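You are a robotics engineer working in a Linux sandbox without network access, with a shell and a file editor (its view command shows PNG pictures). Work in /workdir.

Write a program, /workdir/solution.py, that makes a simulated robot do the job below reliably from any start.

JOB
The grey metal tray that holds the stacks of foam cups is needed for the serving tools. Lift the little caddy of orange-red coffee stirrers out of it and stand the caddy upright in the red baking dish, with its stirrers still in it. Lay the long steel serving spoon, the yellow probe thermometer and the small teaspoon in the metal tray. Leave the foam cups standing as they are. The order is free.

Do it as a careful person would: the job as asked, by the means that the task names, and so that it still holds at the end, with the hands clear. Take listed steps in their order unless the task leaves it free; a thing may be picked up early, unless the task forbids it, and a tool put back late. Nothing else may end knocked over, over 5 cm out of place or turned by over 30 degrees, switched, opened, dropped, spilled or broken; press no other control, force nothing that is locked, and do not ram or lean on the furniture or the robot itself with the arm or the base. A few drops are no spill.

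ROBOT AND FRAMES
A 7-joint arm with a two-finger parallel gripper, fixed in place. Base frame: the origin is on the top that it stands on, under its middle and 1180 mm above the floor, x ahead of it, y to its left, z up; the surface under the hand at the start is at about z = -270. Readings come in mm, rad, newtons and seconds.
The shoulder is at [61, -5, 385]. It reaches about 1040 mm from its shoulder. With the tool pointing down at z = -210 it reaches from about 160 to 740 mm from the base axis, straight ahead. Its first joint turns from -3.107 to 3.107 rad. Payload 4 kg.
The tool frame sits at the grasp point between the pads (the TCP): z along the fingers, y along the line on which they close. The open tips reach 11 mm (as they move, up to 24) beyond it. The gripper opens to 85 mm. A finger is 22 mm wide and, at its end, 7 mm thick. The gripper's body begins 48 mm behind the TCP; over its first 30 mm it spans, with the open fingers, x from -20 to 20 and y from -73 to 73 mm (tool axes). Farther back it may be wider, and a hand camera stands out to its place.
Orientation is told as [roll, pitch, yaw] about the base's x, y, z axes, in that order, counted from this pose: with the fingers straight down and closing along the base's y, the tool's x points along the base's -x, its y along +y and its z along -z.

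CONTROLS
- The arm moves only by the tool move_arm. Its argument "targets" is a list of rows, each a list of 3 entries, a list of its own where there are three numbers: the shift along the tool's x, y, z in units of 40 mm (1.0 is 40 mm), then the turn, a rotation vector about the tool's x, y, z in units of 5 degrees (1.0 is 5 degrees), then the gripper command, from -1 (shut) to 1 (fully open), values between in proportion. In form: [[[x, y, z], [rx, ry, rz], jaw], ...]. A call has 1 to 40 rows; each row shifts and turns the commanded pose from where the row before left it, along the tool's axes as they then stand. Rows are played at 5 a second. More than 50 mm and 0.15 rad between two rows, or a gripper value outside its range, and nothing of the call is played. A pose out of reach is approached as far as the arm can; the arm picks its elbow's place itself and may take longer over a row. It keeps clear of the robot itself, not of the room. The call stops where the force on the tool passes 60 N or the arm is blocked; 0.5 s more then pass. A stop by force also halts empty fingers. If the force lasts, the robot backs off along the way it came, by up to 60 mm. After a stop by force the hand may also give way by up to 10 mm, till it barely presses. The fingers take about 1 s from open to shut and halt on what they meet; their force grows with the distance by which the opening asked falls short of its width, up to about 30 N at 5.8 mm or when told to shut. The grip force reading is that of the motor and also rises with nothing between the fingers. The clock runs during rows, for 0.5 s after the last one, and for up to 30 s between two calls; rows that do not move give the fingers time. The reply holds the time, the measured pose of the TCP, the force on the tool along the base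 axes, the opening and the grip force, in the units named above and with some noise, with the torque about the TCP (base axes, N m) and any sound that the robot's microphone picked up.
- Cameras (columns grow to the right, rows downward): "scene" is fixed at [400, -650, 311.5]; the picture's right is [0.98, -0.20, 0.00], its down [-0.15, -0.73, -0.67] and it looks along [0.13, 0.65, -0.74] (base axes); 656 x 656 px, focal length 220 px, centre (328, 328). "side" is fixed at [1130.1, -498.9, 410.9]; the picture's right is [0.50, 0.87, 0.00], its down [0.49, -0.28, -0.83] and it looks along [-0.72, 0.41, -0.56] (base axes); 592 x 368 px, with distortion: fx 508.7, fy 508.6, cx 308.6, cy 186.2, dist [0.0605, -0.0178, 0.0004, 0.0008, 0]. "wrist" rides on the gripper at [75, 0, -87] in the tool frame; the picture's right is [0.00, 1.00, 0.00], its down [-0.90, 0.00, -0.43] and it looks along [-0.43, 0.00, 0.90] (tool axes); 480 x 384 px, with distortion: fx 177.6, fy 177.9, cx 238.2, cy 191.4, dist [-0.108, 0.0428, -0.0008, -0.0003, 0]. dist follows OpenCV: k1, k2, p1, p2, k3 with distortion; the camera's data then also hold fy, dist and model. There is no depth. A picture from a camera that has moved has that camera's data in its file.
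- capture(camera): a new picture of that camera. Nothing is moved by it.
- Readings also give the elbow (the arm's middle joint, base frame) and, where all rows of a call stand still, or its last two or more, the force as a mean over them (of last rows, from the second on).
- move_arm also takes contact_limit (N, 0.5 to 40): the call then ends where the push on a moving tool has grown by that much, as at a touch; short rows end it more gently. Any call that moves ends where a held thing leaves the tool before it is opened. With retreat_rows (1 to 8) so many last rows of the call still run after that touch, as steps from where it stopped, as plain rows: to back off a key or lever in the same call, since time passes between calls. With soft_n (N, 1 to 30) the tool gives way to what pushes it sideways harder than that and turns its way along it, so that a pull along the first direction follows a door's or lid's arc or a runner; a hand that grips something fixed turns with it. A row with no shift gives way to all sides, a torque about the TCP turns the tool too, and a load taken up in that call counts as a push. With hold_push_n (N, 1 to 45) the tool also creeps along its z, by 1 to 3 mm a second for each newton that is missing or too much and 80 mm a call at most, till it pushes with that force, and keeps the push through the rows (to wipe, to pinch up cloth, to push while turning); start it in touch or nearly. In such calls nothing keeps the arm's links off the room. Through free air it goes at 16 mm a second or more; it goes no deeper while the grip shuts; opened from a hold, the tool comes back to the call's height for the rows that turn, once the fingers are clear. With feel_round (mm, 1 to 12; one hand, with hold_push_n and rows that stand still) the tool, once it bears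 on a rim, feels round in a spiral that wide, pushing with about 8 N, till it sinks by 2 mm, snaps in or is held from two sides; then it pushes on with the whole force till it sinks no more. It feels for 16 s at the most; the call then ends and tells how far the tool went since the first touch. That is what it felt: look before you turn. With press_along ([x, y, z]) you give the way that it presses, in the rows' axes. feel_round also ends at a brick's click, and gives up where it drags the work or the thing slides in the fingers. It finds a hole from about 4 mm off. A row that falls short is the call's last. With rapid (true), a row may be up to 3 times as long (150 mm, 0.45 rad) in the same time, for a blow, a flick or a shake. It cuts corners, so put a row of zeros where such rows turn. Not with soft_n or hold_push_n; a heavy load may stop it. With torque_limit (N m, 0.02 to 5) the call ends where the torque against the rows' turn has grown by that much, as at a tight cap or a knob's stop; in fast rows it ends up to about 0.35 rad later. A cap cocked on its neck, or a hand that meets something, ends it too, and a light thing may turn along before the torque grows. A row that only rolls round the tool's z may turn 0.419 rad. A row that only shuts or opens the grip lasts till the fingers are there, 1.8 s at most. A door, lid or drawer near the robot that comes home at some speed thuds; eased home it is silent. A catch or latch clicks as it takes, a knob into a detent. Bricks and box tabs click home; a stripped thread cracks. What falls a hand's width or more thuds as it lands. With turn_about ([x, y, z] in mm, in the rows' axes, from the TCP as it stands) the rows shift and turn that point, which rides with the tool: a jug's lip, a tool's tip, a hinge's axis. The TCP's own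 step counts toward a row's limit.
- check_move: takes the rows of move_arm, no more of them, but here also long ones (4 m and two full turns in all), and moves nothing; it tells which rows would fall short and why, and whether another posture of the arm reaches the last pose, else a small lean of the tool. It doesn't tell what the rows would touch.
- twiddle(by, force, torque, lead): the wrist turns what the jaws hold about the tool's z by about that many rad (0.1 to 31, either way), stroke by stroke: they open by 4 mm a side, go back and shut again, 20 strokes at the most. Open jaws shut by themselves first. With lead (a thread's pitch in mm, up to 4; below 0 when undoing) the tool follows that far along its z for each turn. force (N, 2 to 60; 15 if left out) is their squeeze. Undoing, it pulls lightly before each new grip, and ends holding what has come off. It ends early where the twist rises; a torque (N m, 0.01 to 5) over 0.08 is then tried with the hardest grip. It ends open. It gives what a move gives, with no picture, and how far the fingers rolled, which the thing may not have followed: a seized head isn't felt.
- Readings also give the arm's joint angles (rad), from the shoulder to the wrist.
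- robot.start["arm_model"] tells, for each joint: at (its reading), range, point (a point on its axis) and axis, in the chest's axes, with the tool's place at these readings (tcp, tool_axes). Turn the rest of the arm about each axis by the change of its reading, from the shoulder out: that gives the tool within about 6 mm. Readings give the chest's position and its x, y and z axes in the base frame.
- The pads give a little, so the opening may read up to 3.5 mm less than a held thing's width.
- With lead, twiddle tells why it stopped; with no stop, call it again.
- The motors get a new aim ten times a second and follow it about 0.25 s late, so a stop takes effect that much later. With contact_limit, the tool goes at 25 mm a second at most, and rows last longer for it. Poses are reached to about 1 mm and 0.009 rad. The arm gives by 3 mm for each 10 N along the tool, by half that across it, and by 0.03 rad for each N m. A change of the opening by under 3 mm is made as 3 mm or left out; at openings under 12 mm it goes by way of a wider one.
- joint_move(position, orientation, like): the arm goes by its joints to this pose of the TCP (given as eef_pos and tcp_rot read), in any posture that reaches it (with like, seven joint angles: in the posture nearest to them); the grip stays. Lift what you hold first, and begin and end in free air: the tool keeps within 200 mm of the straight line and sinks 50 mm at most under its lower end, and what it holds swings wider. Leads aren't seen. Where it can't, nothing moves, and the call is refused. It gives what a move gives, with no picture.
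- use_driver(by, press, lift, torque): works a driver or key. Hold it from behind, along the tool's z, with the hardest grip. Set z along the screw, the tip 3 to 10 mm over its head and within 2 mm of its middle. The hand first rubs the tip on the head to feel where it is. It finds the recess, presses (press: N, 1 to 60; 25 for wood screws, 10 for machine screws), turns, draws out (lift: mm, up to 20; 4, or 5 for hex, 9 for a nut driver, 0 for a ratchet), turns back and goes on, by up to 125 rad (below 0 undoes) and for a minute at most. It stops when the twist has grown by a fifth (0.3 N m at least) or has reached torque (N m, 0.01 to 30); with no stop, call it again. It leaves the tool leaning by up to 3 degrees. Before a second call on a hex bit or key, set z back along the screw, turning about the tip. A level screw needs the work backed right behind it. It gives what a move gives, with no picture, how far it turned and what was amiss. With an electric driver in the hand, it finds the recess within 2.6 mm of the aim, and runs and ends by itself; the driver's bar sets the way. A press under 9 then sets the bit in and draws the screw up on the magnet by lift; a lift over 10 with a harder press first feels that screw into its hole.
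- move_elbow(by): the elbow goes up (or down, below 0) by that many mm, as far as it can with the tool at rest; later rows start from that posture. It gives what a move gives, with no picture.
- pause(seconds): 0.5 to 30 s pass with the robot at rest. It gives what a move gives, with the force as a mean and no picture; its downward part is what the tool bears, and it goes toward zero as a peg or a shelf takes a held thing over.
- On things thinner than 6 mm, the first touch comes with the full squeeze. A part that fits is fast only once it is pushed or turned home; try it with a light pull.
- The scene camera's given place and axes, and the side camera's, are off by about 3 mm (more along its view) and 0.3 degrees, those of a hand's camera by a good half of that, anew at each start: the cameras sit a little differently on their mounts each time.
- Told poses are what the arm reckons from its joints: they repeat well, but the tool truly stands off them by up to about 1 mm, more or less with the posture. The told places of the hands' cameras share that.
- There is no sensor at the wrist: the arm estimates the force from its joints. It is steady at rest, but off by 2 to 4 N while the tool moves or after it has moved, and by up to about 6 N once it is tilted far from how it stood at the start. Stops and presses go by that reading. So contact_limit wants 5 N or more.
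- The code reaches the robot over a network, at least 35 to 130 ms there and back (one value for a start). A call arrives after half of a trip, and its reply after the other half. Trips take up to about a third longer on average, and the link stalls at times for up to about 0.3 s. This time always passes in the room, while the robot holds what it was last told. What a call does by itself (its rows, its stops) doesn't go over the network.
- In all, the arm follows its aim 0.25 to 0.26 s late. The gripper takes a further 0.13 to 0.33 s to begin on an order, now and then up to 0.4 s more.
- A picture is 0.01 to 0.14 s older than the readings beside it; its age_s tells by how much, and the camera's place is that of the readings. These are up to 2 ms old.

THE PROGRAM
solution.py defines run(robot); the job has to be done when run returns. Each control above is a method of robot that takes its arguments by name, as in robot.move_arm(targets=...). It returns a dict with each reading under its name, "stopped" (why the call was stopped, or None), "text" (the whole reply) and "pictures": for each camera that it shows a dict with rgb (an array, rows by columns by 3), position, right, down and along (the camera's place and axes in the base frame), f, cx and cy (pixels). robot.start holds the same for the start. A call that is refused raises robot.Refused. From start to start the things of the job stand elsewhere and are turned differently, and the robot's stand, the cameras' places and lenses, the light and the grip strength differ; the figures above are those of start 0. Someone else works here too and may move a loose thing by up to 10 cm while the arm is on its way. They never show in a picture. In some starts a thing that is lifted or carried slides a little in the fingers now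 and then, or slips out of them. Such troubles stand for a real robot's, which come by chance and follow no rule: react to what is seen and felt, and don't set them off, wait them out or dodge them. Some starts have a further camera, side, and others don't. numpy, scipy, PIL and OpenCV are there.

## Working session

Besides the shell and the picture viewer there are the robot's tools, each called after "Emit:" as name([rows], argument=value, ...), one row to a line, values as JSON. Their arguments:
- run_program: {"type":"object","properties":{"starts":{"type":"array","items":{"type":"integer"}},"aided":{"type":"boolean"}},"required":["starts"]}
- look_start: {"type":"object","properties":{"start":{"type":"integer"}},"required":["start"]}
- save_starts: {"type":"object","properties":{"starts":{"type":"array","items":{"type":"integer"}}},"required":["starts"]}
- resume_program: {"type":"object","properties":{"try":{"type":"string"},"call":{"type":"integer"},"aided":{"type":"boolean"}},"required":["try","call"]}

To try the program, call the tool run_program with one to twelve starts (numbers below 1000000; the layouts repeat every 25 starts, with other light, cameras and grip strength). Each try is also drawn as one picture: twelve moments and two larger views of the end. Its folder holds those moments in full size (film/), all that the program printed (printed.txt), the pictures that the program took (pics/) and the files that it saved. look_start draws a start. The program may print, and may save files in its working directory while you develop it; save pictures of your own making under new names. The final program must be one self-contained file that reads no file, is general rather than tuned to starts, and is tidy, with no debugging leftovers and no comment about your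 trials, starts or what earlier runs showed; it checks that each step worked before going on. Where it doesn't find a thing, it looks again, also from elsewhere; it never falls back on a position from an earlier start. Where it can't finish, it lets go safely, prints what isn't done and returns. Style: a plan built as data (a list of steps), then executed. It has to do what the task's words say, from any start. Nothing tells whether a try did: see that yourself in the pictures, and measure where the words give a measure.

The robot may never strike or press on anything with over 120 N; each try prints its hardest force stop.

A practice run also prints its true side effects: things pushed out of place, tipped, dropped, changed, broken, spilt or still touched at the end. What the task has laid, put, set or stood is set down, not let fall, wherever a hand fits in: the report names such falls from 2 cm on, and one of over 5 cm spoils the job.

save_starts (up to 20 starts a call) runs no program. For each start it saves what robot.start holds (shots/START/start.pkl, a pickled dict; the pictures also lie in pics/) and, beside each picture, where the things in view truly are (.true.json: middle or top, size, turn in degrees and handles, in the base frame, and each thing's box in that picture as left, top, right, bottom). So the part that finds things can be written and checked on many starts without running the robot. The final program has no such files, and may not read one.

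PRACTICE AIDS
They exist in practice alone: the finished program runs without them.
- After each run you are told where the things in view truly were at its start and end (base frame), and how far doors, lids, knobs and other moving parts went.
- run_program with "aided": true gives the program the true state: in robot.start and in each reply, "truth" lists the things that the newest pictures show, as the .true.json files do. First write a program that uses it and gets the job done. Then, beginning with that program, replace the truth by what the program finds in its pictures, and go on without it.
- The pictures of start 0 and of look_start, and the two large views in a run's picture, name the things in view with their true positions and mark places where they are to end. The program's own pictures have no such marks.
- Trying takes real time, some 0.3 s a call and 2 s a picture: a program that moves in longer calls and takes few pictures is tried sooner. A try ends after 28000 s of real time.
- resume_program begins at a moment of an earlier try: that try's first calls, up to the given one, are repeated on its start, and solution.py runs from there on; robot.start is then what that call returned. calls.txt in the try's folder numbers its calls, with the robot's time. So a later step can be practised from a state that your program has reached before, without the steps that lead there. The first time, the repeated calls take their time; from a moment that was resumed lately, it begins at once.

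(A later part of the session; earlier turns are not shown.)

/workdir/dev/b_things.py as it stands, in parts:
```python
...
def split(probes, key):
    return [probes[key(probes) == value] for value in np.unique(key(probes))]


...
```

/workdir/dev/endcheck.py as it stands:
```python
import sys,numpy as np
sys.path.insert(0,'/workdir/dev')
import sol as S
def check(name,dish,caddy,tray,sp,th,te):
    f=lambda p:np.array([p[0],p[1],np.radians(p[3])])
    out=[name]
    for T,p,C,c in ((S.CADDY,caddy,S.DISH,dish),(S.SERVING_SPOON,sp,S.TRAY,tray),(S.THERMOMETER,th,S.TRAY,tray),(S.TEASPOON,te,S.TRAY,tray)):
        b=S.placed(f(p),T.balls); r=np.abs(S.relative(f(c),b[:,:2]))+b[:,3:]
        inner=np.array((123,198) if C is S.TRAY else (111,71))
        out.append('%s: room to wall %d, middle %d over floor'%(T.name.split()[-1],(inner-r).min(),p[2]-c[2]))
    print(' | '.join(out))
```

Emit:
run_program(starts=[303,329,355,381,408,434,461,487,515,542,568,595], aided=false)

```text
start 303: the program ran to its end; ended at 328 s after 201 calls; force stops 0; side effects: none; picture: runs/022_start303/film.png
truly, at the start (base frame, mm): stirrer caddy middle [390.0, -331.0, -243.0], turned 0.0 degrees; dish top [592.0, 3.0, -265.0], turned -2.0 degrees; serving spoon middle [491.0, 351.0, -259.0], turned 33.0 degrees; galvanised cup tray top [322.0, -370.0, -267.0], turned 0.0 degrees; probe thermometer middle [628.0, -487.0, -260.0], turned 90.0 degrees; teaspoon middle [592.0, -296.0, -263.0], turned 58.0 degrees; baking dish middle [592.0, 3.0, -241.0], turned -2.0 degrees
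truly, at the end (base frame, mm): stirrer caddy middle [594.0, 3.0, -242.0], turned 27.0 degrees; dish top [592.0, 3.0, -265.0], turned -2.0 degrees; serving spoon middle [252.0, -314.0, -255.0], turned -79.0 degrees; galvanised cup tray top [322.0, -370.0, -267.0], turned 0.0 degrees; probe thermometer middle [381.0, -324.0, -256.0], turned 89.0 degrees; teaspoon middle [302.0, -260.0, -259.0], turned -90.0 degrees; coffee stirrer middle [587.0, -10.0, -227.0], turned 27.0 degrees; coffee stirrer middle [598.0, -5.0, -227.0], turned 27.0 degrees; coffee stirrer middle [576.0, -16.0, -227.0], turned 27.0 degrees; coffee stirrer middle [608.0, 1.0, -227.0], turned 27.0 degrees; coffee stirrer middle [619.0, 6.0, -227.0], turned 27.0 degrees; baking dish middle [592.0, 3.0, -241.0], turned -2.0 degrees
truly, parts that move: probe thermometer on button slides from 0 (shut) to 4 (open) mm: -0 at the start, -0 to -0 on the way, -0 at the end; tea towel drawer slides from 0 (shut) to 400 (open) mm: 0 at the start, 0 to 0 on the way, 0 at the end; serving spoon drawer slides from 0 (shut) to 400 (open) mm: 0 at the start, 0 to 0 on the way, 0 at the end; spoon drawer slides from 0 (shut) to 400 (open) mm: 0 at the start, 0 to 0 on the way, 0 at the end
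The job is done.

start 329: the program ran to its end; ended at 311 s after 186 calls; force stops 0; side effects: none; picture: runs/022_start329/film.png
truly, at the start (base frame, mm): stirrer caddy middle [831.0, 40.0, 27.0], turned 90.0 degrees; dish top [497.0, -43.0, 5.0], turned -104.0 degrees; serving spoon middle [174.0, 242.0, 11.0], turned 63.0 degrees; galvanised cup tray top [870.0, -28.0, 3.0], turned 90.0 degrees; probe thermometer middle [824.0, 326.0, 10.0], turned 7.0 degrees; teaspoon middle [706.0, 182.0, 7.0], turned 155.0 degrees; baking dish middle [497.0, -43.0, 29.0], turned -104.0 degrees; dotted succulent pot middle [801.0, -330.0, 370.0], turned 103.0 degrees; coffee stirrer middle [840.0, 16.0, 42.0], turned 90.0 degrees; coffee stirrer middle [840.0, 28.0, 42.0], turned 90.0 degrees; coffee stirrer middle [840.0, 40.0, 42.0], turned 90.0 degrees; coffee stirrer middle [840.0, 52.0, 42.0], turned 90.0 degrees; coffee stirrer middle [840.0, 64.0, 42.0], turned 90.0 degrees
truly, at the end (base frame, mm): stirrer caddy middle [501.0, -42.0, 28.0], turned 76.0 degrees; dish top [497.0, -43.0, 5.0], turned -104.0 degrees; serving spoon middle [805.0, -23.0, 15.0], turned 139.0 degrees; galvanised cup tray top [870.0, -28.0, 3.0], turned 90.0 degrees; probe thermometer middle [855.0, 9.0, 14.0], turned -40.0 degrees; teaspoon middle [769.0, -93.0, 11.0], turned 174.0 degrees; coffee stirrer middle [509.0, -44.0, 43.0], turned 76.0 degrees; coffee stirrer middle [512.0, -32.0, 43.0], turned 76.0 degrees; coffee stirrer middle [506.0, -55.0, 43.0], turned 76.0 degrees; coffee stirrer middle [515.0, -20.0, 43.0], turned 76.0 degrees; coffee stirrer middle [503.0, -67.0, 43.0], turned 76.0 degrees; baking dish middle [497.0, -43.0, 29.0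], turned -104.0 degrees
truly, parts that move: tea towel drawer slides from 0 (shut) to 400 (open) mm: 0 at the start, 0 to 0 on the way, 0 at the end; serving spoon drawer slides from 0 (shut) to 400 (open) mm: 0 at the start, 0 to 0 on the way, 0 at the end; probe thermometer on button slides from 0 (shut) to 4 (open) mm: -0 at the start, -0 to -0 on the way, -0 at the end; spoon drawer slides from 0 (shut) to 400 (open) mm: 0 at the start, 0 to 0 on the way, 0 at the end
serving spoon: the serving spoon does not show where it was
The job is done.

start 355: the program ran to its end; ended at 343 s after 202 calls; force stops 0; side effects: none; picture: runs/022_start355/film.png
truly, at the start (base frame, mm): stirrer caddy middle [390.0, -281.0, -243.0], turned 0.0 degrees; dish top [452.0, 48.0, -265.0], turned -176.0 degrees; serving spoon middle [529.0, 305.0, -259.0], turned 27.0 degrees; galvanised cup tray top [322.0, -320.0, -267.0], turned 0.0 degrees; probe thermometer middle [534.0, -328.0, -260.0], turned 65.0 degrees; teaspoon middle [682.0, -264.0, -263.0], turned 98.0 degrees; foam cup middle [238.0, -465.0, 42.0], turned 0.0 degrees; foam cup middle [238.0, -465.0, 25.0], turned 0.0 degrees; foam cup middle [238.0, -465.0, 9.0], turned 0.0 degrees; foam cup middle [323.0, -455.0, -24.0], turned 0.0 degrees; foam cup middle [238.0, -465.0, -8.0], turned 0.0 degrees; foam cup middle [323.0, -455.0, -40.0], turned 0.0 degrees; foam cup middle [238.0, -465.0, -24.0], turned 0.0 degrees; foam cup middle [323.0, -455.0, -57.0], turned 0.0 degrees; foam cup middle [238.0, -465.0, -41.0], turned 0.0 degrees; foam cup middle [238.0, -465.0, -57.0], turned 0.0 degrees
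truly, at the end (base frame, mm): stirrer caddy middle [451.0, 50.0, -242.0], turned 20.0 degrees; dish top [452.0, 48.0, -265.0], turned -176.0 degrees; serving spoon middle [259.0, -267.0, -255.0], turned -77.0 degrees; galvanised cup tray top [322.0, -320.0, -267.0], turned 0.0 degrees; probe thermometer middle [386.0, -278.0, -256.0], turned 90.0 degrees; teaspoon middle [297.0, -218.0, -259.0], turned 95.0 degrees; coffee stirrer middle [443.0, 38.0, -227.0], turned 20.0 degrees; coffee stirrer middle [432.0, 34.0, -227.0], turned 20.0 degrees; coffee stirrer middle [454.0, 42.0, -227.0], turned 20.0 degrees; coffee stirrer middle [466.0, 46.0, -227.0], turned 20.0 degrees; coffee stirrer middle [477.0, 50.0, -227.0], turned 20.0 degrees; baking dish middle [452.0, 48.0, -241.0], turned -176.0 degrees
truly, parts that move: probe thermometer on button slides from 0 (shut) to 4 (open) mm: -0 at the start, -0 to -0 on the way, -0 at the end; tea towel drawer slides from 0 (shut) to 400 (open) mm: 0 at the start, 0 to 0 on the way, 0 at the end; serving spoon drawer slides from 0 (shut) to 400 (open) mm: 0 at the start, 0 to 0 on the way, 0 at the end; spoon drawer slides from 0 (shut) to 400 (open) mm: 0 at the start, 0 to 0 on the way, 0 at the end
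serving spoon: the serving spoon does not show where it was
The job is done.

start 381: the program ran to its end; ended at 334 s after 202 calls; force stops 0; side effects: none; picture: runs/022_start381/film.png
truly, at the start (base frame, mm): stirrer caddy middle [390.0, -281.0, -243.0], turned 0.0 degrees; dish top [579.0, 109.0, -265.0], turned 86.0 degrees; serving spoon middle [350.0, 265.0, -259.0], turned 52.0 degrees; galvanised cup tray top [322.0, -320.0, -267.0], turned 0.0 degrees; probe thermometer middle [580.0, -256.0, -260.0], turned 62.0 degrees; teaspoon middle [707.0, -229.0, -263.0], turned -103.0 degrees; foam cup middle [238.0, -465.0, 42.0], turned 0.0 degrees; foam cup middle [238.0, -465.0, 25.0], turned 0.0 degrees; foam cup middle [323.0, -455.0, -24.0], turned 0.0 degrees; foam cup middle [238.0, -465.0, 9.0], turned 0.0 degrees; foam cup middle [323.0, -455.0, -40.0], turned 0.0 degrees; foam cup middle [238.0, -465.0, -8.0], turned 0.0 degrees; foam cup middle [238.0, -465.0, -24.0], turned 0.0 degrees; foam cup middle [323.0, -455.0, -57.0], turned 0.0 degrees; foam cup middle [238.0, -465.0, -41.0], turned 0.0 degrees; foam cup middle [323.0, -455.0, -73.0], turned 0.0 degrees
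truly, at the end (base frame, mm): stirrer caddy middle [578.0, 109.0, -242.0], turned 86.0 degrees; dish top [579.0, 109.0, -265.0], turned 86.0 degrees; serving spoon middle [256.0, -265.0, -255.0], turned -78.0 degrees; galvanised cup tray top [322.0, -320.0, -267.0], turned 0.0 degrees; probe thermometer middle [383.0, -274.0, -256.0], turned 90.0 degrees; teaspoon middle [311.0, -231.0, -259.0], turned -92.0 degrees; coffee stirrer middle [588.0, 132.0, -227.0], turned 86.0 degrees; coffee stirrer middle [588.0, 120.0, -227.0], turned 86.0 degrees; coffee stirrer middle [587.0, 108.0, -227.0], turned 86.0 degrees; coffee stirrer middle [586.0, 96.0, -227.0], turned 86.0 degrees; coffee stirrer middle [585.0, 84.0, -227.0], turned 86.0 degrees; baking dish middle [579.0, 109.0, -241.0], turned 86.0 degrees
truly, parts that move: probe thermometer on button slides from 0 (shut) to 4 (open) mm: -0 at the start, -0 to -0 on the way, -0 at the end; tea towel drawer slides from 0 (shut) to 400 (open) mm: 0 at the start, 0 to 0 on the way, 0 at the end; spoon drawer slides from 0 (shut) to 400 (open) mm: 0 at the start, 0 to 0 on the way, 0 at the end
The job is done.

start 408: the program ran to its end; ended at 358 s after 205 calls; force stops 0; side effects: none; picture: runs/022_start408/film.png
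truly, at the start (base frame, mm): stirrer caddy middle [390.0, -281.0, -243.0], turned 0.0 degrees; dish top [457.0, 61.0, -265.0], turned 177.0 degrees; serving spoon middle [383.0, 326.0, -259.0], turned -172.0 degrees; galvanised cup tray top [322.0, -320.0, -267.0], turned 0.0 degrees; probe thermometer middle [690.0, -219.0, -260.0], turned -77.0 degrees; teaspoon middle [519.0, -274.0, -263.0], turned -116.0 degrees; foam cup middle [323.0, -455.0, -24.0], turned 0.0 degrees; foam cup middle [323.0, -455.0, -40.0], turned 0.0 degrees; foam cup middle [323.0, -455.0, -57.0], turned 0.0 degrees; foam cup middle [323.0, -455.0, -73.0], turned 0.0 degrees; foam cup middle [238.0, -465.0, 42.0], turned 0.0 degrees; foam cup middle [408.0, -455.0, -106.0], turned 0.0 degrees; foam cup middle [238.0, -465.0, 25.0], turned 0.0 degrees; coffee stirrer middle [414.0, -290.0, -228.0], turned 0.0 degrees; coffee stirrer middle [402.0, -290.0, -228.0], turned 0.0 degrees; coffee stirrer middle [390.0, -290.0, -228.0], turned 0.0 degrees
truly, at the end (base frame, mm): stirrer caddy middle [456.0, 64.0, -242.0], turned 27.0 degrees; dish top [457.0, 61.0, -265.0], turned 177.0 degrees; serving spoon middle [329.0, -269.0, -255.0], turned 108.0 degrees; galvanised cup tray top [322.0, -320.0, -267.0], turned 0.0 degrees; probe thermometer middle [256.0, -279.0, -256.0], turned -78.0 degrees; teaspoon middle [400.0, -266.0, -259.0], turned -94.0 degrees; coffee stirrer middle [450.0, 51.0, -227.0], turned 28.0 degrees; coffee stirrer middle [461.0, 56.0, -227.0], turned 28.0 degrees; coffee stirrer middle [439.0, 45.0, -227.0], turned 27.0 degrees; coffee stirrer middle [471.0, 62.0, -227.0], turned 28.0 degrees; coffee stirrer middle [482.0, 67.0, -227.0], turned 28.0 degrees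; baking dish middle [457.0, 61.0, -241.0], turned 177.0 degrees
truly, parts that move: tea towel drawer slides from 0 (shut) to 400 (open) mm: 0 at the start, 0 to 0 on the way, 0 at the end; probe thermometer on button slides from 0 (shut) to 4 (open) mm: -0 at the start, -0 to -0 on the way, -0 at the end; serving spoon drawer slides from 0 (shut) to 400 (open) mm: 0 at the start, 0 to 0 on the way, 0 at the end; spoon drawer slides from 0 (shut) to 400 (open) mm: 0 at the start, 0 to 0 on the way, 0 at the end
teaspoon: the teaspoon does not show where it was
The job is done.

start 434: the program ran to its end; ended at 318 s after 190 calls; force stops 0; side effects: none; picture: runs/022_start434/film.png
truly, at the start (base frame, mm): stirrer caddy middle [390.0, -281.0, -243.0], turned 0.0 degrees; dish top [450.0, 30.0, -265.0], turned 0.0 degrees; serving spoon middle [536.0, 289.0, -259.0], turned 152.0 degrees; galvanised cup tray top [322.0, -320.0, -267.0], turned 0.0 degrees; probe thermometer middle [610.0, -290.0, -260.0], turned 90.0 degrees; teaspoon middle [669.0, -217.0, -263.0], turned -83.0 degrees; baking dish middle [450.0, 30.0, -241.0], turned 0.0 degrees
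truly, at the end (base frame, mm): stirrer caddy middle [449.0, 31.0, -242.0], turned 15.0 degrees; dish top [450.0, 30.0, -265.0], turned 0.0 degrees; serving spoon middle [327.0, -272.0, -255.0], turned 108.0 degrees; galvanised cup tray top [322.0, -320.0, -267.0], turned 0.0 degrees; probe thermometer middle [391.0, -269.0, -256.0], turned 96.0 degrees; teaspoon middle [263.0, -320.0, -259.0], turned -89.0 degrees; coffee stirrer middle [440.0, 20.0, -227.0], turned 15.0 degrees; coffee stirrer middle [428.0, 16.0, -227.0], turned 15.0 degrees; coffee stirrer middle [451.0, 23.0, -227.0], turned 15.0 degrees; coffee stirrer middle [463.0, 26.0, -227.0], turned 15.0 degrees; coffee stirrer middle [474.0, 29.0, -227.0], turned 15.0 degrees; baking dish middle [450.0, 30.0, -241.0], turned 0.0 degrees
truly, parts that move: probe thermometer on button slides from 0 (shut) to 4 (open) mm: -0 at the start, -0 to -0 on the way, -0 at the end; tea towel drawer slides from 0 (shut) to 400 (open) mm: 0 at the start, 0 to 0 on the way, 0 at the end; spoon drawer slides from 0 (shut) to 400 (open) mm: 0 at the start, 0 to 0 on the way, 0 at the end
The job is done.

start 461: the program ran to its end; ended at 312 s after 196 calls; force stops 0; side effects: none; picture: runs/022_start461/film.png
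truly, at the start (base frame, mm): stirrer caddy middle [390.0, -281.0, -243.0], turned 0.0 degrees; dish top [386.0, 98.0, -265.0], turned -133.0 degrees; serving spoon middle [602.0, 384.0, -259.0], turned -95.0 degrees; galvanised cup tray top [322.0, -320.0, -267.0], turned 0.0 degrees; probe thermometer middle [526.0, -257.0, -260.0], turned -75.0 degrees; teaspoon middle [694.0, -147.0, -263.0], turned 115.0 degrees; baking dish middle [386.0, 98.0, -241.0], turned -133.0 degrees
truly, at the end (base frame, mm): stirrer caddy middle [385.0, 102.0, -242.0], turned 47.0 degrees; dish top [386.0, 98.0, -265.0], turned -133.0 degrees; serving spoon middle [257.0, -262.0, -255.0], turned -78.0 degrees; galvanised cup tray top [322.0, -320.0, -267.0], turned 0.0 degrees; probe thermometer middle [386.0, -256.0, -256.0], turned -90.0 degrees; teaspoon middle [297.0, -212.0, -259.0], turned 89.0 degrees; coffee stirrer middle [391.0, 96.0, -227.0], turned 47.0 degrees; coffee stirrer middle [383.0, 87.0, -227.0], turned 47.0 degrees; coffee stirrer middle [399.0, 105.0, -227.0], turned 47.0 degrees; coffee stirrer middle [375.0, 78.0, -227.0], turned 47.0 degrees; coffee stirrer middle [407.0, 113.0, -227.0], turned 47.0 degrees; baking dish middle [386.0, 98.0, -241.0], turned -133.0 degrees
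truly, parts that move: probe thermometer on button slides from 0 (shut) to 4 (open) mm: -0 at the start, -0 to -0 on the way, -0 at the end; tea towel drawer slides from 0 (shut) to 400 (open) mm: 0 at the start, 0 to 0 on the way, 0 at the end; serving spoon drawer slides from 0 (shut) to 400 (open) mm: 0 at the start, 0 to 0 on the way, 0 at the end; spoon drawer slides from 0 (shut) to 400 (open) mm: 0 at the start, 0 to 0 on the way, 0 at the end
The job is done.

start 487: the program ran to its end; ended at 357 s after 216 calls; force stops 0; side effects: none; picture: runs/022_start487/film.png
truly, at the start (base frame, mm): stirrer caddy middle [390.0, -281.0, -243.0], turned 0.0 degrees; dish top [450.0, 30.0, -265.0], turned 0.0 degrees; serving spoon middle [278.0, 292.0, -259.0], turned 159.0 degrees; galvanised cup tray top [322.0, -320.0, -267.0], turned 0.0 degrees; probe thermometer middle [676.0, -139.0, -260.0], turned -75.0 degrees; teaspoon middle [559.0, -159.0, -263.0], turned 120.0 degrees; foam cup middle [238.0, -465.0, 42.0], turned 0.0 degrees; foam cup middle [323.0, -455.0, -24.0], turned 0.0 degrees; foam cup middle [238.0, -465.0, 25.0], turned 0.0 degrees; foam cup middle [238.0, -465.0, 9.0], turned 0.0 degrees; foam cup middle [323.0, -455.0, -40.0], turned 0.0 degrees; foam cup middle [238.0, -465.0, -8.0], turned 0.0 degrees; foam cup middle [323.0, -455.0, -57.0], turned 0.0 degrees; foam cup middle [238.0, -465.0, -24.0], turned 0.0 degrees; foam cup middle [323.0, -455.0, -73.0], turned 0.0 degrees; foam cup middle [238.0, -465.0, -41.0], turned 0.0 degrees
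truly, at the end (base frame, mm): stirrer caddy middle [447.0, 28.0, -242.0], turned 16.0 degrees; dish top [450.0, 30.0, -265.0], turned 0.0 degrees; serving spoon middle [328.0, -271.0, -255.0], turned 109.0 degrees; galvanised cup tray top [322.0, -320.0, -267.0], turned 0.0 degrees; probe thermometer middle [255.0, -260.0, -256.0], turned -78.0 degrees; teaspoon middle [398.0, -284.0, -259.0], turned 90.0 degrees; coffee stirrer middle [438.0, 17.0, -227.0], turned 16.0 degrees; coffee stirrer middle [426.0, 14.0, -227.0], turned 16.0 degrees; coffee stirrer middle [449.0, 20.0, -227.0], turned 16.0 degrees; coffee stirrer middle [461.0, 23.0, -227.0], turned 16.0 degrees; coffee stirrer middle [472.0, 27.0, -227.0], turned 16.0 degrees; baking dish middle [450.0, 30.0, -241.0], turned 0.0 degrees
truly, parts that move: probe thermometer on button slides from 0 (shut) to 4 (open) mm: -0 at the start, -0 to -0 on the way, -0 at the end; tea towel drawer slides from 0 (shut) to 400 (open) mm: 0 at the start, 0 to 0 on the way, 0 at the end; spoon drawer slides from 0 (shut) to 400 (open) mm: 0 at the start, 0 to 0 on the way, 0 at the end
serving spoon: the serving spoon does not show where it was
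The job is done.

start 515: the program ran to its end; ended at 309 s after 188 calls; force stops 0; side effects: none; picture: runs/022_start515/film.png
truly, at the start (base frame, mm): stirrer caddy middle [357.0, -355.0, -243.0], turned 5.0 degrees; dish top [502.0, 0.0, -265.0], turned 2.0 degrees; serving spoon middle [461.0, 256.0, -259.0], turned -100.0 degrees; galvanised cup tray top [294.0, -400.0, -267.0], turned 5.0 degrees; probe thermometer middle [559.0, -306.0, -260.0], turned 91.0 degrees; teaspoon middle [510.0, -240.0, -263.0], turned 90.0 degrees; baking dish middle [502.0, 0.0, -241.0], turned 2.0 degrees; probe thermometer on button middle [557.0, -216.0, -242.0], slid to -0.0 (shut 0.0, open 4.0)
truly, at the end (base frame, mm): stirrer caddy middle [502.0, 1.0, -242.0], turned 17.0 degrees; dish top [502.0, 0.0, -265.0], turned 2.0 degrees; serving spoon middle [293.0, -353.0, -255.0], turned 113.0 degrees; galvanised cup tray top [294.0, -400.0, -267.0], turned 5.0 degrees; probe thermometer middle [355.0, -342.0, -256.0], turned 102.0 degrees; teaspoon middle [237.0, -374.0, -259.0], turned 135.0 degrees; coffee stirrer middle [492.0, -11.0, -227.0], turned 17.0 degrees; coffee stirrer middle [504.0, -8.0, -227.0], turned 17.0 degrees; coffee stirrer middle [481.0, -14.0, -227.0], turned 17.0 degrees; coffee stirrer middle [516.0, -4.0, -227.0], turned 17.0 degrees; coffee stirrer middle [527.0, -1.0, -227.0], turned 17.0 degrees; baking dish middle [502.0, 0.0, -241.0], turned 2.0 degrees
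truly, parts that move: probe thermometer on button slides from 0 (shut) to 4 (open) mm: -0 at the start, -0 to -0 on the way, -0 at the end; spoon drawer slides from 0 (shut) to 400 (open) mm: 0 at the start, 0 to 0 on the way, 0 at the end
The job is done.

start 542: the program ran to its end; ended at 318 s after 196 calls; force stops 0; side effects: none; picture: runs/022_start542/film.png
truly, at the start (base frame, mm): stirrer caddy middle [390.0, -281.0, -243.0], turned 0.0 degrees; dish top [538.0, 216.0, -265.0], turned -12.0 degrees; serving spoon middle [321.0, 324.0, -259.0], turned 92.0 degrees; galvanised cup tray top [322.0, -320.0, -267.0], turned 0.0 degrees; probe thermometer middle [701.0, -110.0, -260.0], turned 91.0 degrees; teaspoon middle [508.0, -352.0, -263.0], turned -101.0 degrees; foam cup middle [323.0, -455.0, -24.0], turned 0.0 degrees; foam cup middle [323.0, -455.0, -40.0], turned 0.0 degrees; foam cup middle [238.0, -465.0, 42.0], turned 0.0 degrees; foam cup middle [323.0, -455.0, -57.0], turned 0.0 degrees; foam cup middle [238.0, -465.0, 25.0], turned 0.0 degrees; foam cup middle [238.0, -465.0, 9.0], turned 0.0 degrees; foam cup middle [323.0, -455.0, -73.0], turned 0.0 degrees; foam cup middle [238.0, -465.0, -8.0], turned 0.0 degrees; foam cup middle [408.0, -455.0, -106.0], turned 0.0 degrees; foam cup middle [323.0, -455.0, -90.0], turned 0.0 degrees
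truly, at the end (base frame, mm): stirrer caddy middle [539.0, 217.0, -242.0], turned 124.0 degrees; dish top [538.0, 216.0, -265.0], turned -12.0 degrees; serving spoon middle [256.0, -266.0, -255.0], turned -78.0 degrees; galvanised cup tray top [322.0, -320.0, -267.0], turned 0.0 degrees; probe thermometer middle [385.0, -275.0, -256.0], turned 90.0 degrees; teaspoon middle [304.0, -221.0, -259.0], turned -91.0 degrees; coffee stirrer middle [532.0, 242.0, -227.0], turned 124.0 degrees; coffee stirrer middle [539.0, 232.0, -227.0], turned 124.0 degrees; coffee stirrer middle [546.0, 222.0, -227.0], turned 124.0 degrees; coffee stirrer middle [552.0, 212.0, -227.0], turned 124.0 degrees; coffee stirrer middle [559.0, 202.0, -227.0], turned 124.0 degrees; baking dish middle [538.0, 216.0, -241.0], turned -12.0 degrees
truly, parts that move: probe thermometer on button slides from 0 (shut) to 4 (open) mm: -0 at the start, -0 to -0 on the way, -0 at the end; tea towel drawer slides from 0 (shut) to 400 (open) mm: 0 at the start, 0 to 0 on the way, 0 at the end; serving spoon drawer slides from 0 (shut) to 400 (open) mm: 0 at the start, 0 to 0 on the way, 0 at the end; spoon drawer slides from 0 (shut) to 400 (open) mm: 0 at the start, 0 to 0 on the way, 0 at the end
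The job is done.

start 568: the program ran to its end; ended at 315 s after 194 calls; force stops 0; side effects: none; picture: runs/022_start568/film.png
truly, at the start (base frame, mm): stirrer caddy middle [390.0, -281.0, -243.0], turned 0.0 degrees; dish top [602.0, 50.0, -265.0], turned -175.0 degrees; serving spoon middle [414.0, 347.0, -259.0], turned -92.0 degrees; galvanised cup tray top [322.0, -320.0, -267.0], turned 0.0 degrees; probe thermometer middle [637.0, -320.0, -260.0], turned -49.0 degrees; teaspoon middle [613.0, -148.0, -263.0], turned -179.0 degrees; baking dish middle [602.0, 50.0, -241.0], turned -175.0 degrees
truly, at the end (base frame, mm): stirrer caddy middle [605.0, 53.0, -242.0], turned 20.0 degrees; dish top [602.0, 50.0, -265.0], turned -175.0 degrees; serving spoon middle [258.0, -267.0, -255.0], turned -78.0 degrees; galvanised cup tray top [322.0, -320.0, -267.0], turned 0.0 degrees; probe thermometer middle [385.0, -268.0, -256.0], turned -90.0 degrees; teaspoon middle [306.0, -227.0, -259.0], turned 90.0 degrees; coffee stirrer middle [597.0, 41.0, -227.0], turned 20.0 degrees; coffee stirrer middle [586.0, 37.0, -227.0], turned 20.0 degrees; coffee stirrer middle [608.0, 45.0, -227.0], turned 20.0 degrees; coffee stirrer middle [620.0, 49.0, -227.0], turned 20.0 degrees; coffee stirrer middle [631.0, 53.0, -227.0], turned 20.0 degrees; baking dish middle [602.0, 50.0, -241.0], turned -175.0 degrees
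truly, parts that move: probe thermometer on button slides from 0 (shut) to 4 (open) mm: -0 at the start, -0 to -0 on the way, -0 at the end; tea towel drawer slides from 0 (shut) to 400 (open) mm: 0 at the start, 0 to 0 on the way, 0 at the end; serving spoon drawer slides from 0 (shut) to 400 (open) mm: 0 at the start, 0 to 0 on the way, 0 at the end; spoon drawer slides from 0 (shut) to 400 (open) mm: 0 at the start, 0 to 0 on the way, 0 at the end
The job is done.

start 595: the program ran to its end; ended at 318 s after 190 calls; force stops 0; side effects: none; picture: runs/022_start595/film.png
truly, at the start (base frame, mm): stirrer caddy middle [619.0, -65.0, -243.0], turned 58.0 degrees; dish top [388.0, 312.0, -265.0], turned -143.0 degrees; serving spoon middle [296.0, 554.0, -259.0], turned 5.0 degrees; galvanised cup tray top [617.0, -143.0, -267.0], turned 58.0 degrees; probe thermometer middle [750.0, 187.0, -260.0], turned 161.0 degrees; teaspoon middle [604.0, 291.0, -263.0], turned 46.0 degrees; dotted succulent pot middle [262.0, -234.0, 100.0], turned 58.0 degrees; foam cup middle [696.0, -290.0, 42.0], turned 59.0 degrees; foam cup middle [696.0, -290.0, 25.0], turned 59.0 degrees; foam cup middle [696.0, -290.0, 9.0], turned 59.0 degrees; foam cup middle [696.0, -290.0, -8.0], turned 59.0 degrees; foam cup middle [732.0, -213.0, -24.0], turned 59.0 degrees; foam cup middle [696.0, -290.0, -24.0], turned 59.0 degrees; foam cup middle [732.0, -213.0, -40.0], turned 59.0 degrees; foam cup middle [696.0, -290.0, -41.0], turned 59.0 degrees; foam cup middle [732.0, -213.0, -57.0], turned 59.0 degrees
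truly, at the end (base frame, mm): stirrer caddy middle [386.0, 315.0, -242.0], turned 66.0 degrees; dish top [388.0, 312.0, -265.0], turned -143.0 degrees; serving spoon middle [536.0, -174.0, -255.0], turned -20.0 degrees; galvanised cup tray top [617.0, -143.0, -267.0], turned 58.0 degrees; probe thermometer middle [606.0, -65.0, -256.0], turned 149.0 degrees; teaspoon middle [521.0, -106.0, -259.0], turned -32.0 degrees; coffee stirrer middle [389.0, 301.0, -227.0], turned 66.0 degrees; coffee stirrer middle [394.0, 312.0, -227.0], turned 66.0 degrees; coffee stirrer middle [384.0, 290.0, -227.0], turned 66.0 degrees; coffee stirrer middle [399.0, 323.0, -227.0], turned 66.0 degrees; coffee stirrer middle [404.0, 334.0, -227.0], turned 66.0 degrees; baking dish middle [388.0, 312.0, -241.0], turned -143.0 degrees
truly, parts that move: probe thermometer on button slides from 0 (shut) to 4 (open) mm: -0 at the start, -0 to -0 on the way, -0 at the end; spoon drawer slides from 0 (shut) to 400 (open) mm: 0 at the start, 0 to 0 on the way, 0 at the end; tea towel drawer slides from 0 (shut) to 400 (open) mm: 0 at the start, 0 to 0 on the way, 0 at the end; serving spoon drawer slides from 0 (shut) to 400 (open) mm: 0 at the start, 0 to 0 on the way, 0 at the end
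The job is done.
```

```bash
cd /workdir/dev; python3 - <<'E'
from endcheck import check
check('303',(592,3,-265,-2),(594,3,-242,27),(322,-370,-267,0),(252,-314,-255,-79),(381,-324,-256,89),(302,-260,-259,-90))
check('329',(497,-43,5,-104),(501,-42,28,76),(870,-28,3,90),(805,-23,15,139),(855,9,14,-40),(769,-93,11,174))
check('355',(452,48,-265,-176),(451,50,-242,20),(322,-320,-267,0),(259,-267,-255,-77),(386,-278,-256,90),(297,-218,-259,95))
check('381',(579,109,-265,86),(578,109,-242,86),(322,-320,-267,0),(256,-265,-255,-78),(383,-274,-256,90),(311,-231,-259,-92))
check('408',(457,61,-265,177),(456,64,-242,27),(322,-320,-267,0),(329,-269,-255,108),(256,-279,-256,-78),(400,-266,-259,-94))
check('434',(450,30,-265,0),(449,31,-242,15),(322,-320,-267,0),(327,-272,-255,108),(391,-269,-256,96),(263,-320,-259,-89))
check('461',(386,98,-265,-133),(385,102,-242,47),(322,-320,-267,0),(257,-262,-255,-78),(386,-256,-256,-90),(297,-212,-259,89))
check('487',(450,30,-265,0),(447,28,-242,16),(322,-320,-267,0),(328,-271,-255,109),(255,-260,-256,-78),(398,-284,-259,90))
check('515',(502,0,-265,2),(502,1,-242,17),(294,-400,-267,5),(293,-353,-255,113),(355,-342,-256,102),(237,-374,-259,135))
check('542',(538,216,-265,-12),(539,217,-242,124),(322,-320,-267,0),(256,-266,-255,-78),(385,-275,-256,90),(304,-221,-259,-91))
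check('568',(602,50,-265,-175),(605,53,-242,20),(322,-320,-267,0),(258,-267,-255,-78),(385,-268,-256,-90),(306,-227,-259,90))
check('595',(388,312,-265,-143),(386,315,-242,66),(617,-143,-267,58),(536,-174,-255,-20),(606,-65,-256,149),(521,-106,-259,-32))
E
cat > ends.py <<'E'
import cv2,glob,sys,os,numpy as np
t=[]
for d in sorted(glob.glob('/workdir/runs/%s_*'%sys.argv[1])):
    fs=sorted(glob.glob(d+'/pics/*wrist.png'),key=lambda f:int(os.path.basename(f).split('_')[0]))
    im=cv2.imread(fs[-1]); cv2.putText(im,d.split('_')[-1],(4,20),0,.7,(255,255,0),2); t.append(im)
while len(t)%4: t.append(t[0]*0)
cv2.imwrite('/tmp/m.png',np.vstack([np.hstack(t[i:i+4]) for i in range(0,len(t),4)]))
E
rm -f /tmp/m.png; python3 ends.py 022
```

```text
303 | caddy: room to wall 26, middle 23 over floor | spoon: room to wall 9, middle 12 over floor | thermometer: room to wall 40, middle 11 over floor | teaspoon: room to wall 17, middle 8 over floor
329 | caddy: room to wall 32, middle 23 over floor | spoon: room to wall 24, middle 12 over floor | thermometer: room to wall 12, middle 11 over floor | teaspoon: room to wall 26, middle 8 over floor
355 | caddy: room to wall 31, middle 23 over floor | spoon: room to wall 13, middle 12 over floor | thermometer: room to wall 39, middle 11 over floor | teaspoon: room to wall 25, middle 8 over floor
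381 | caddy: room to wall 36, middle 23 over floor | spoon: room to wall 10, middle 12 over floor | thermometer: room to wall 41, middle 11 over floor | teaspoon: room to wall 38, middle 8 over floor
408 | caddy: room to wall 29, middle 23 over floor | spoon: room to wall 18, middle 12 over floor | thermometer: room to wall 29, middle 11 over floor | teaspoon: room to wall 34, middle 8 over floor
434 | caddy: room to wall 31, middle 23 over floor | spoon: room to wall 21, middle 12 over floor | thermometer: room to wall 35, middle 11 over floor | teaspoon: room to wall 51, middle 8 over floor
461 | caddy: room to wall 39, middle 23 over floor | spoon: room to wall 7, middle 12 over floor | thermometer: room to wall 23, middle 11 over floor | teaspoon: room to wall 19, middle 8 over floor
487 | caddy: room to wall 27, middle 23 over floor | spoon: room to wall 20, middle 12 over floor | thermometer: room to wall 28, middle 11 over floor | teaspoon: room to wall 34, middle 8 over floor
515 | caddy: room to wall 31, middle 23 over floor | spoon: room to wall 22, middle 12 over floor | thermometer: room to wall 34, middle 11 over floor | teaspoon: room to wall 18, middle 8 over floor
542 | caddy: room to wall 23, middle 23 over floor | spoon: room to wall 11, middle 12 over floor | thermometer: room to wall 40, middle 11 over floor | teaspoon: room to wall 28, middle 8 over floor
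568 | caddy: room to wall 32, middle 23 over floor | spoon: room to wall 12, middle 12 over floor | thermometer: room to wall 35, middle 11 over floor | teaspoon: room to wall 34, middle 8 over floor
595 | caddy: room to wall 30, middle 23 over floor | spoon: room to wall 13, middle 12 over floor | thermometer: room to wall 36, middle 11 over floor | teaspoon: room to wall 25, middle 8 over floor
```

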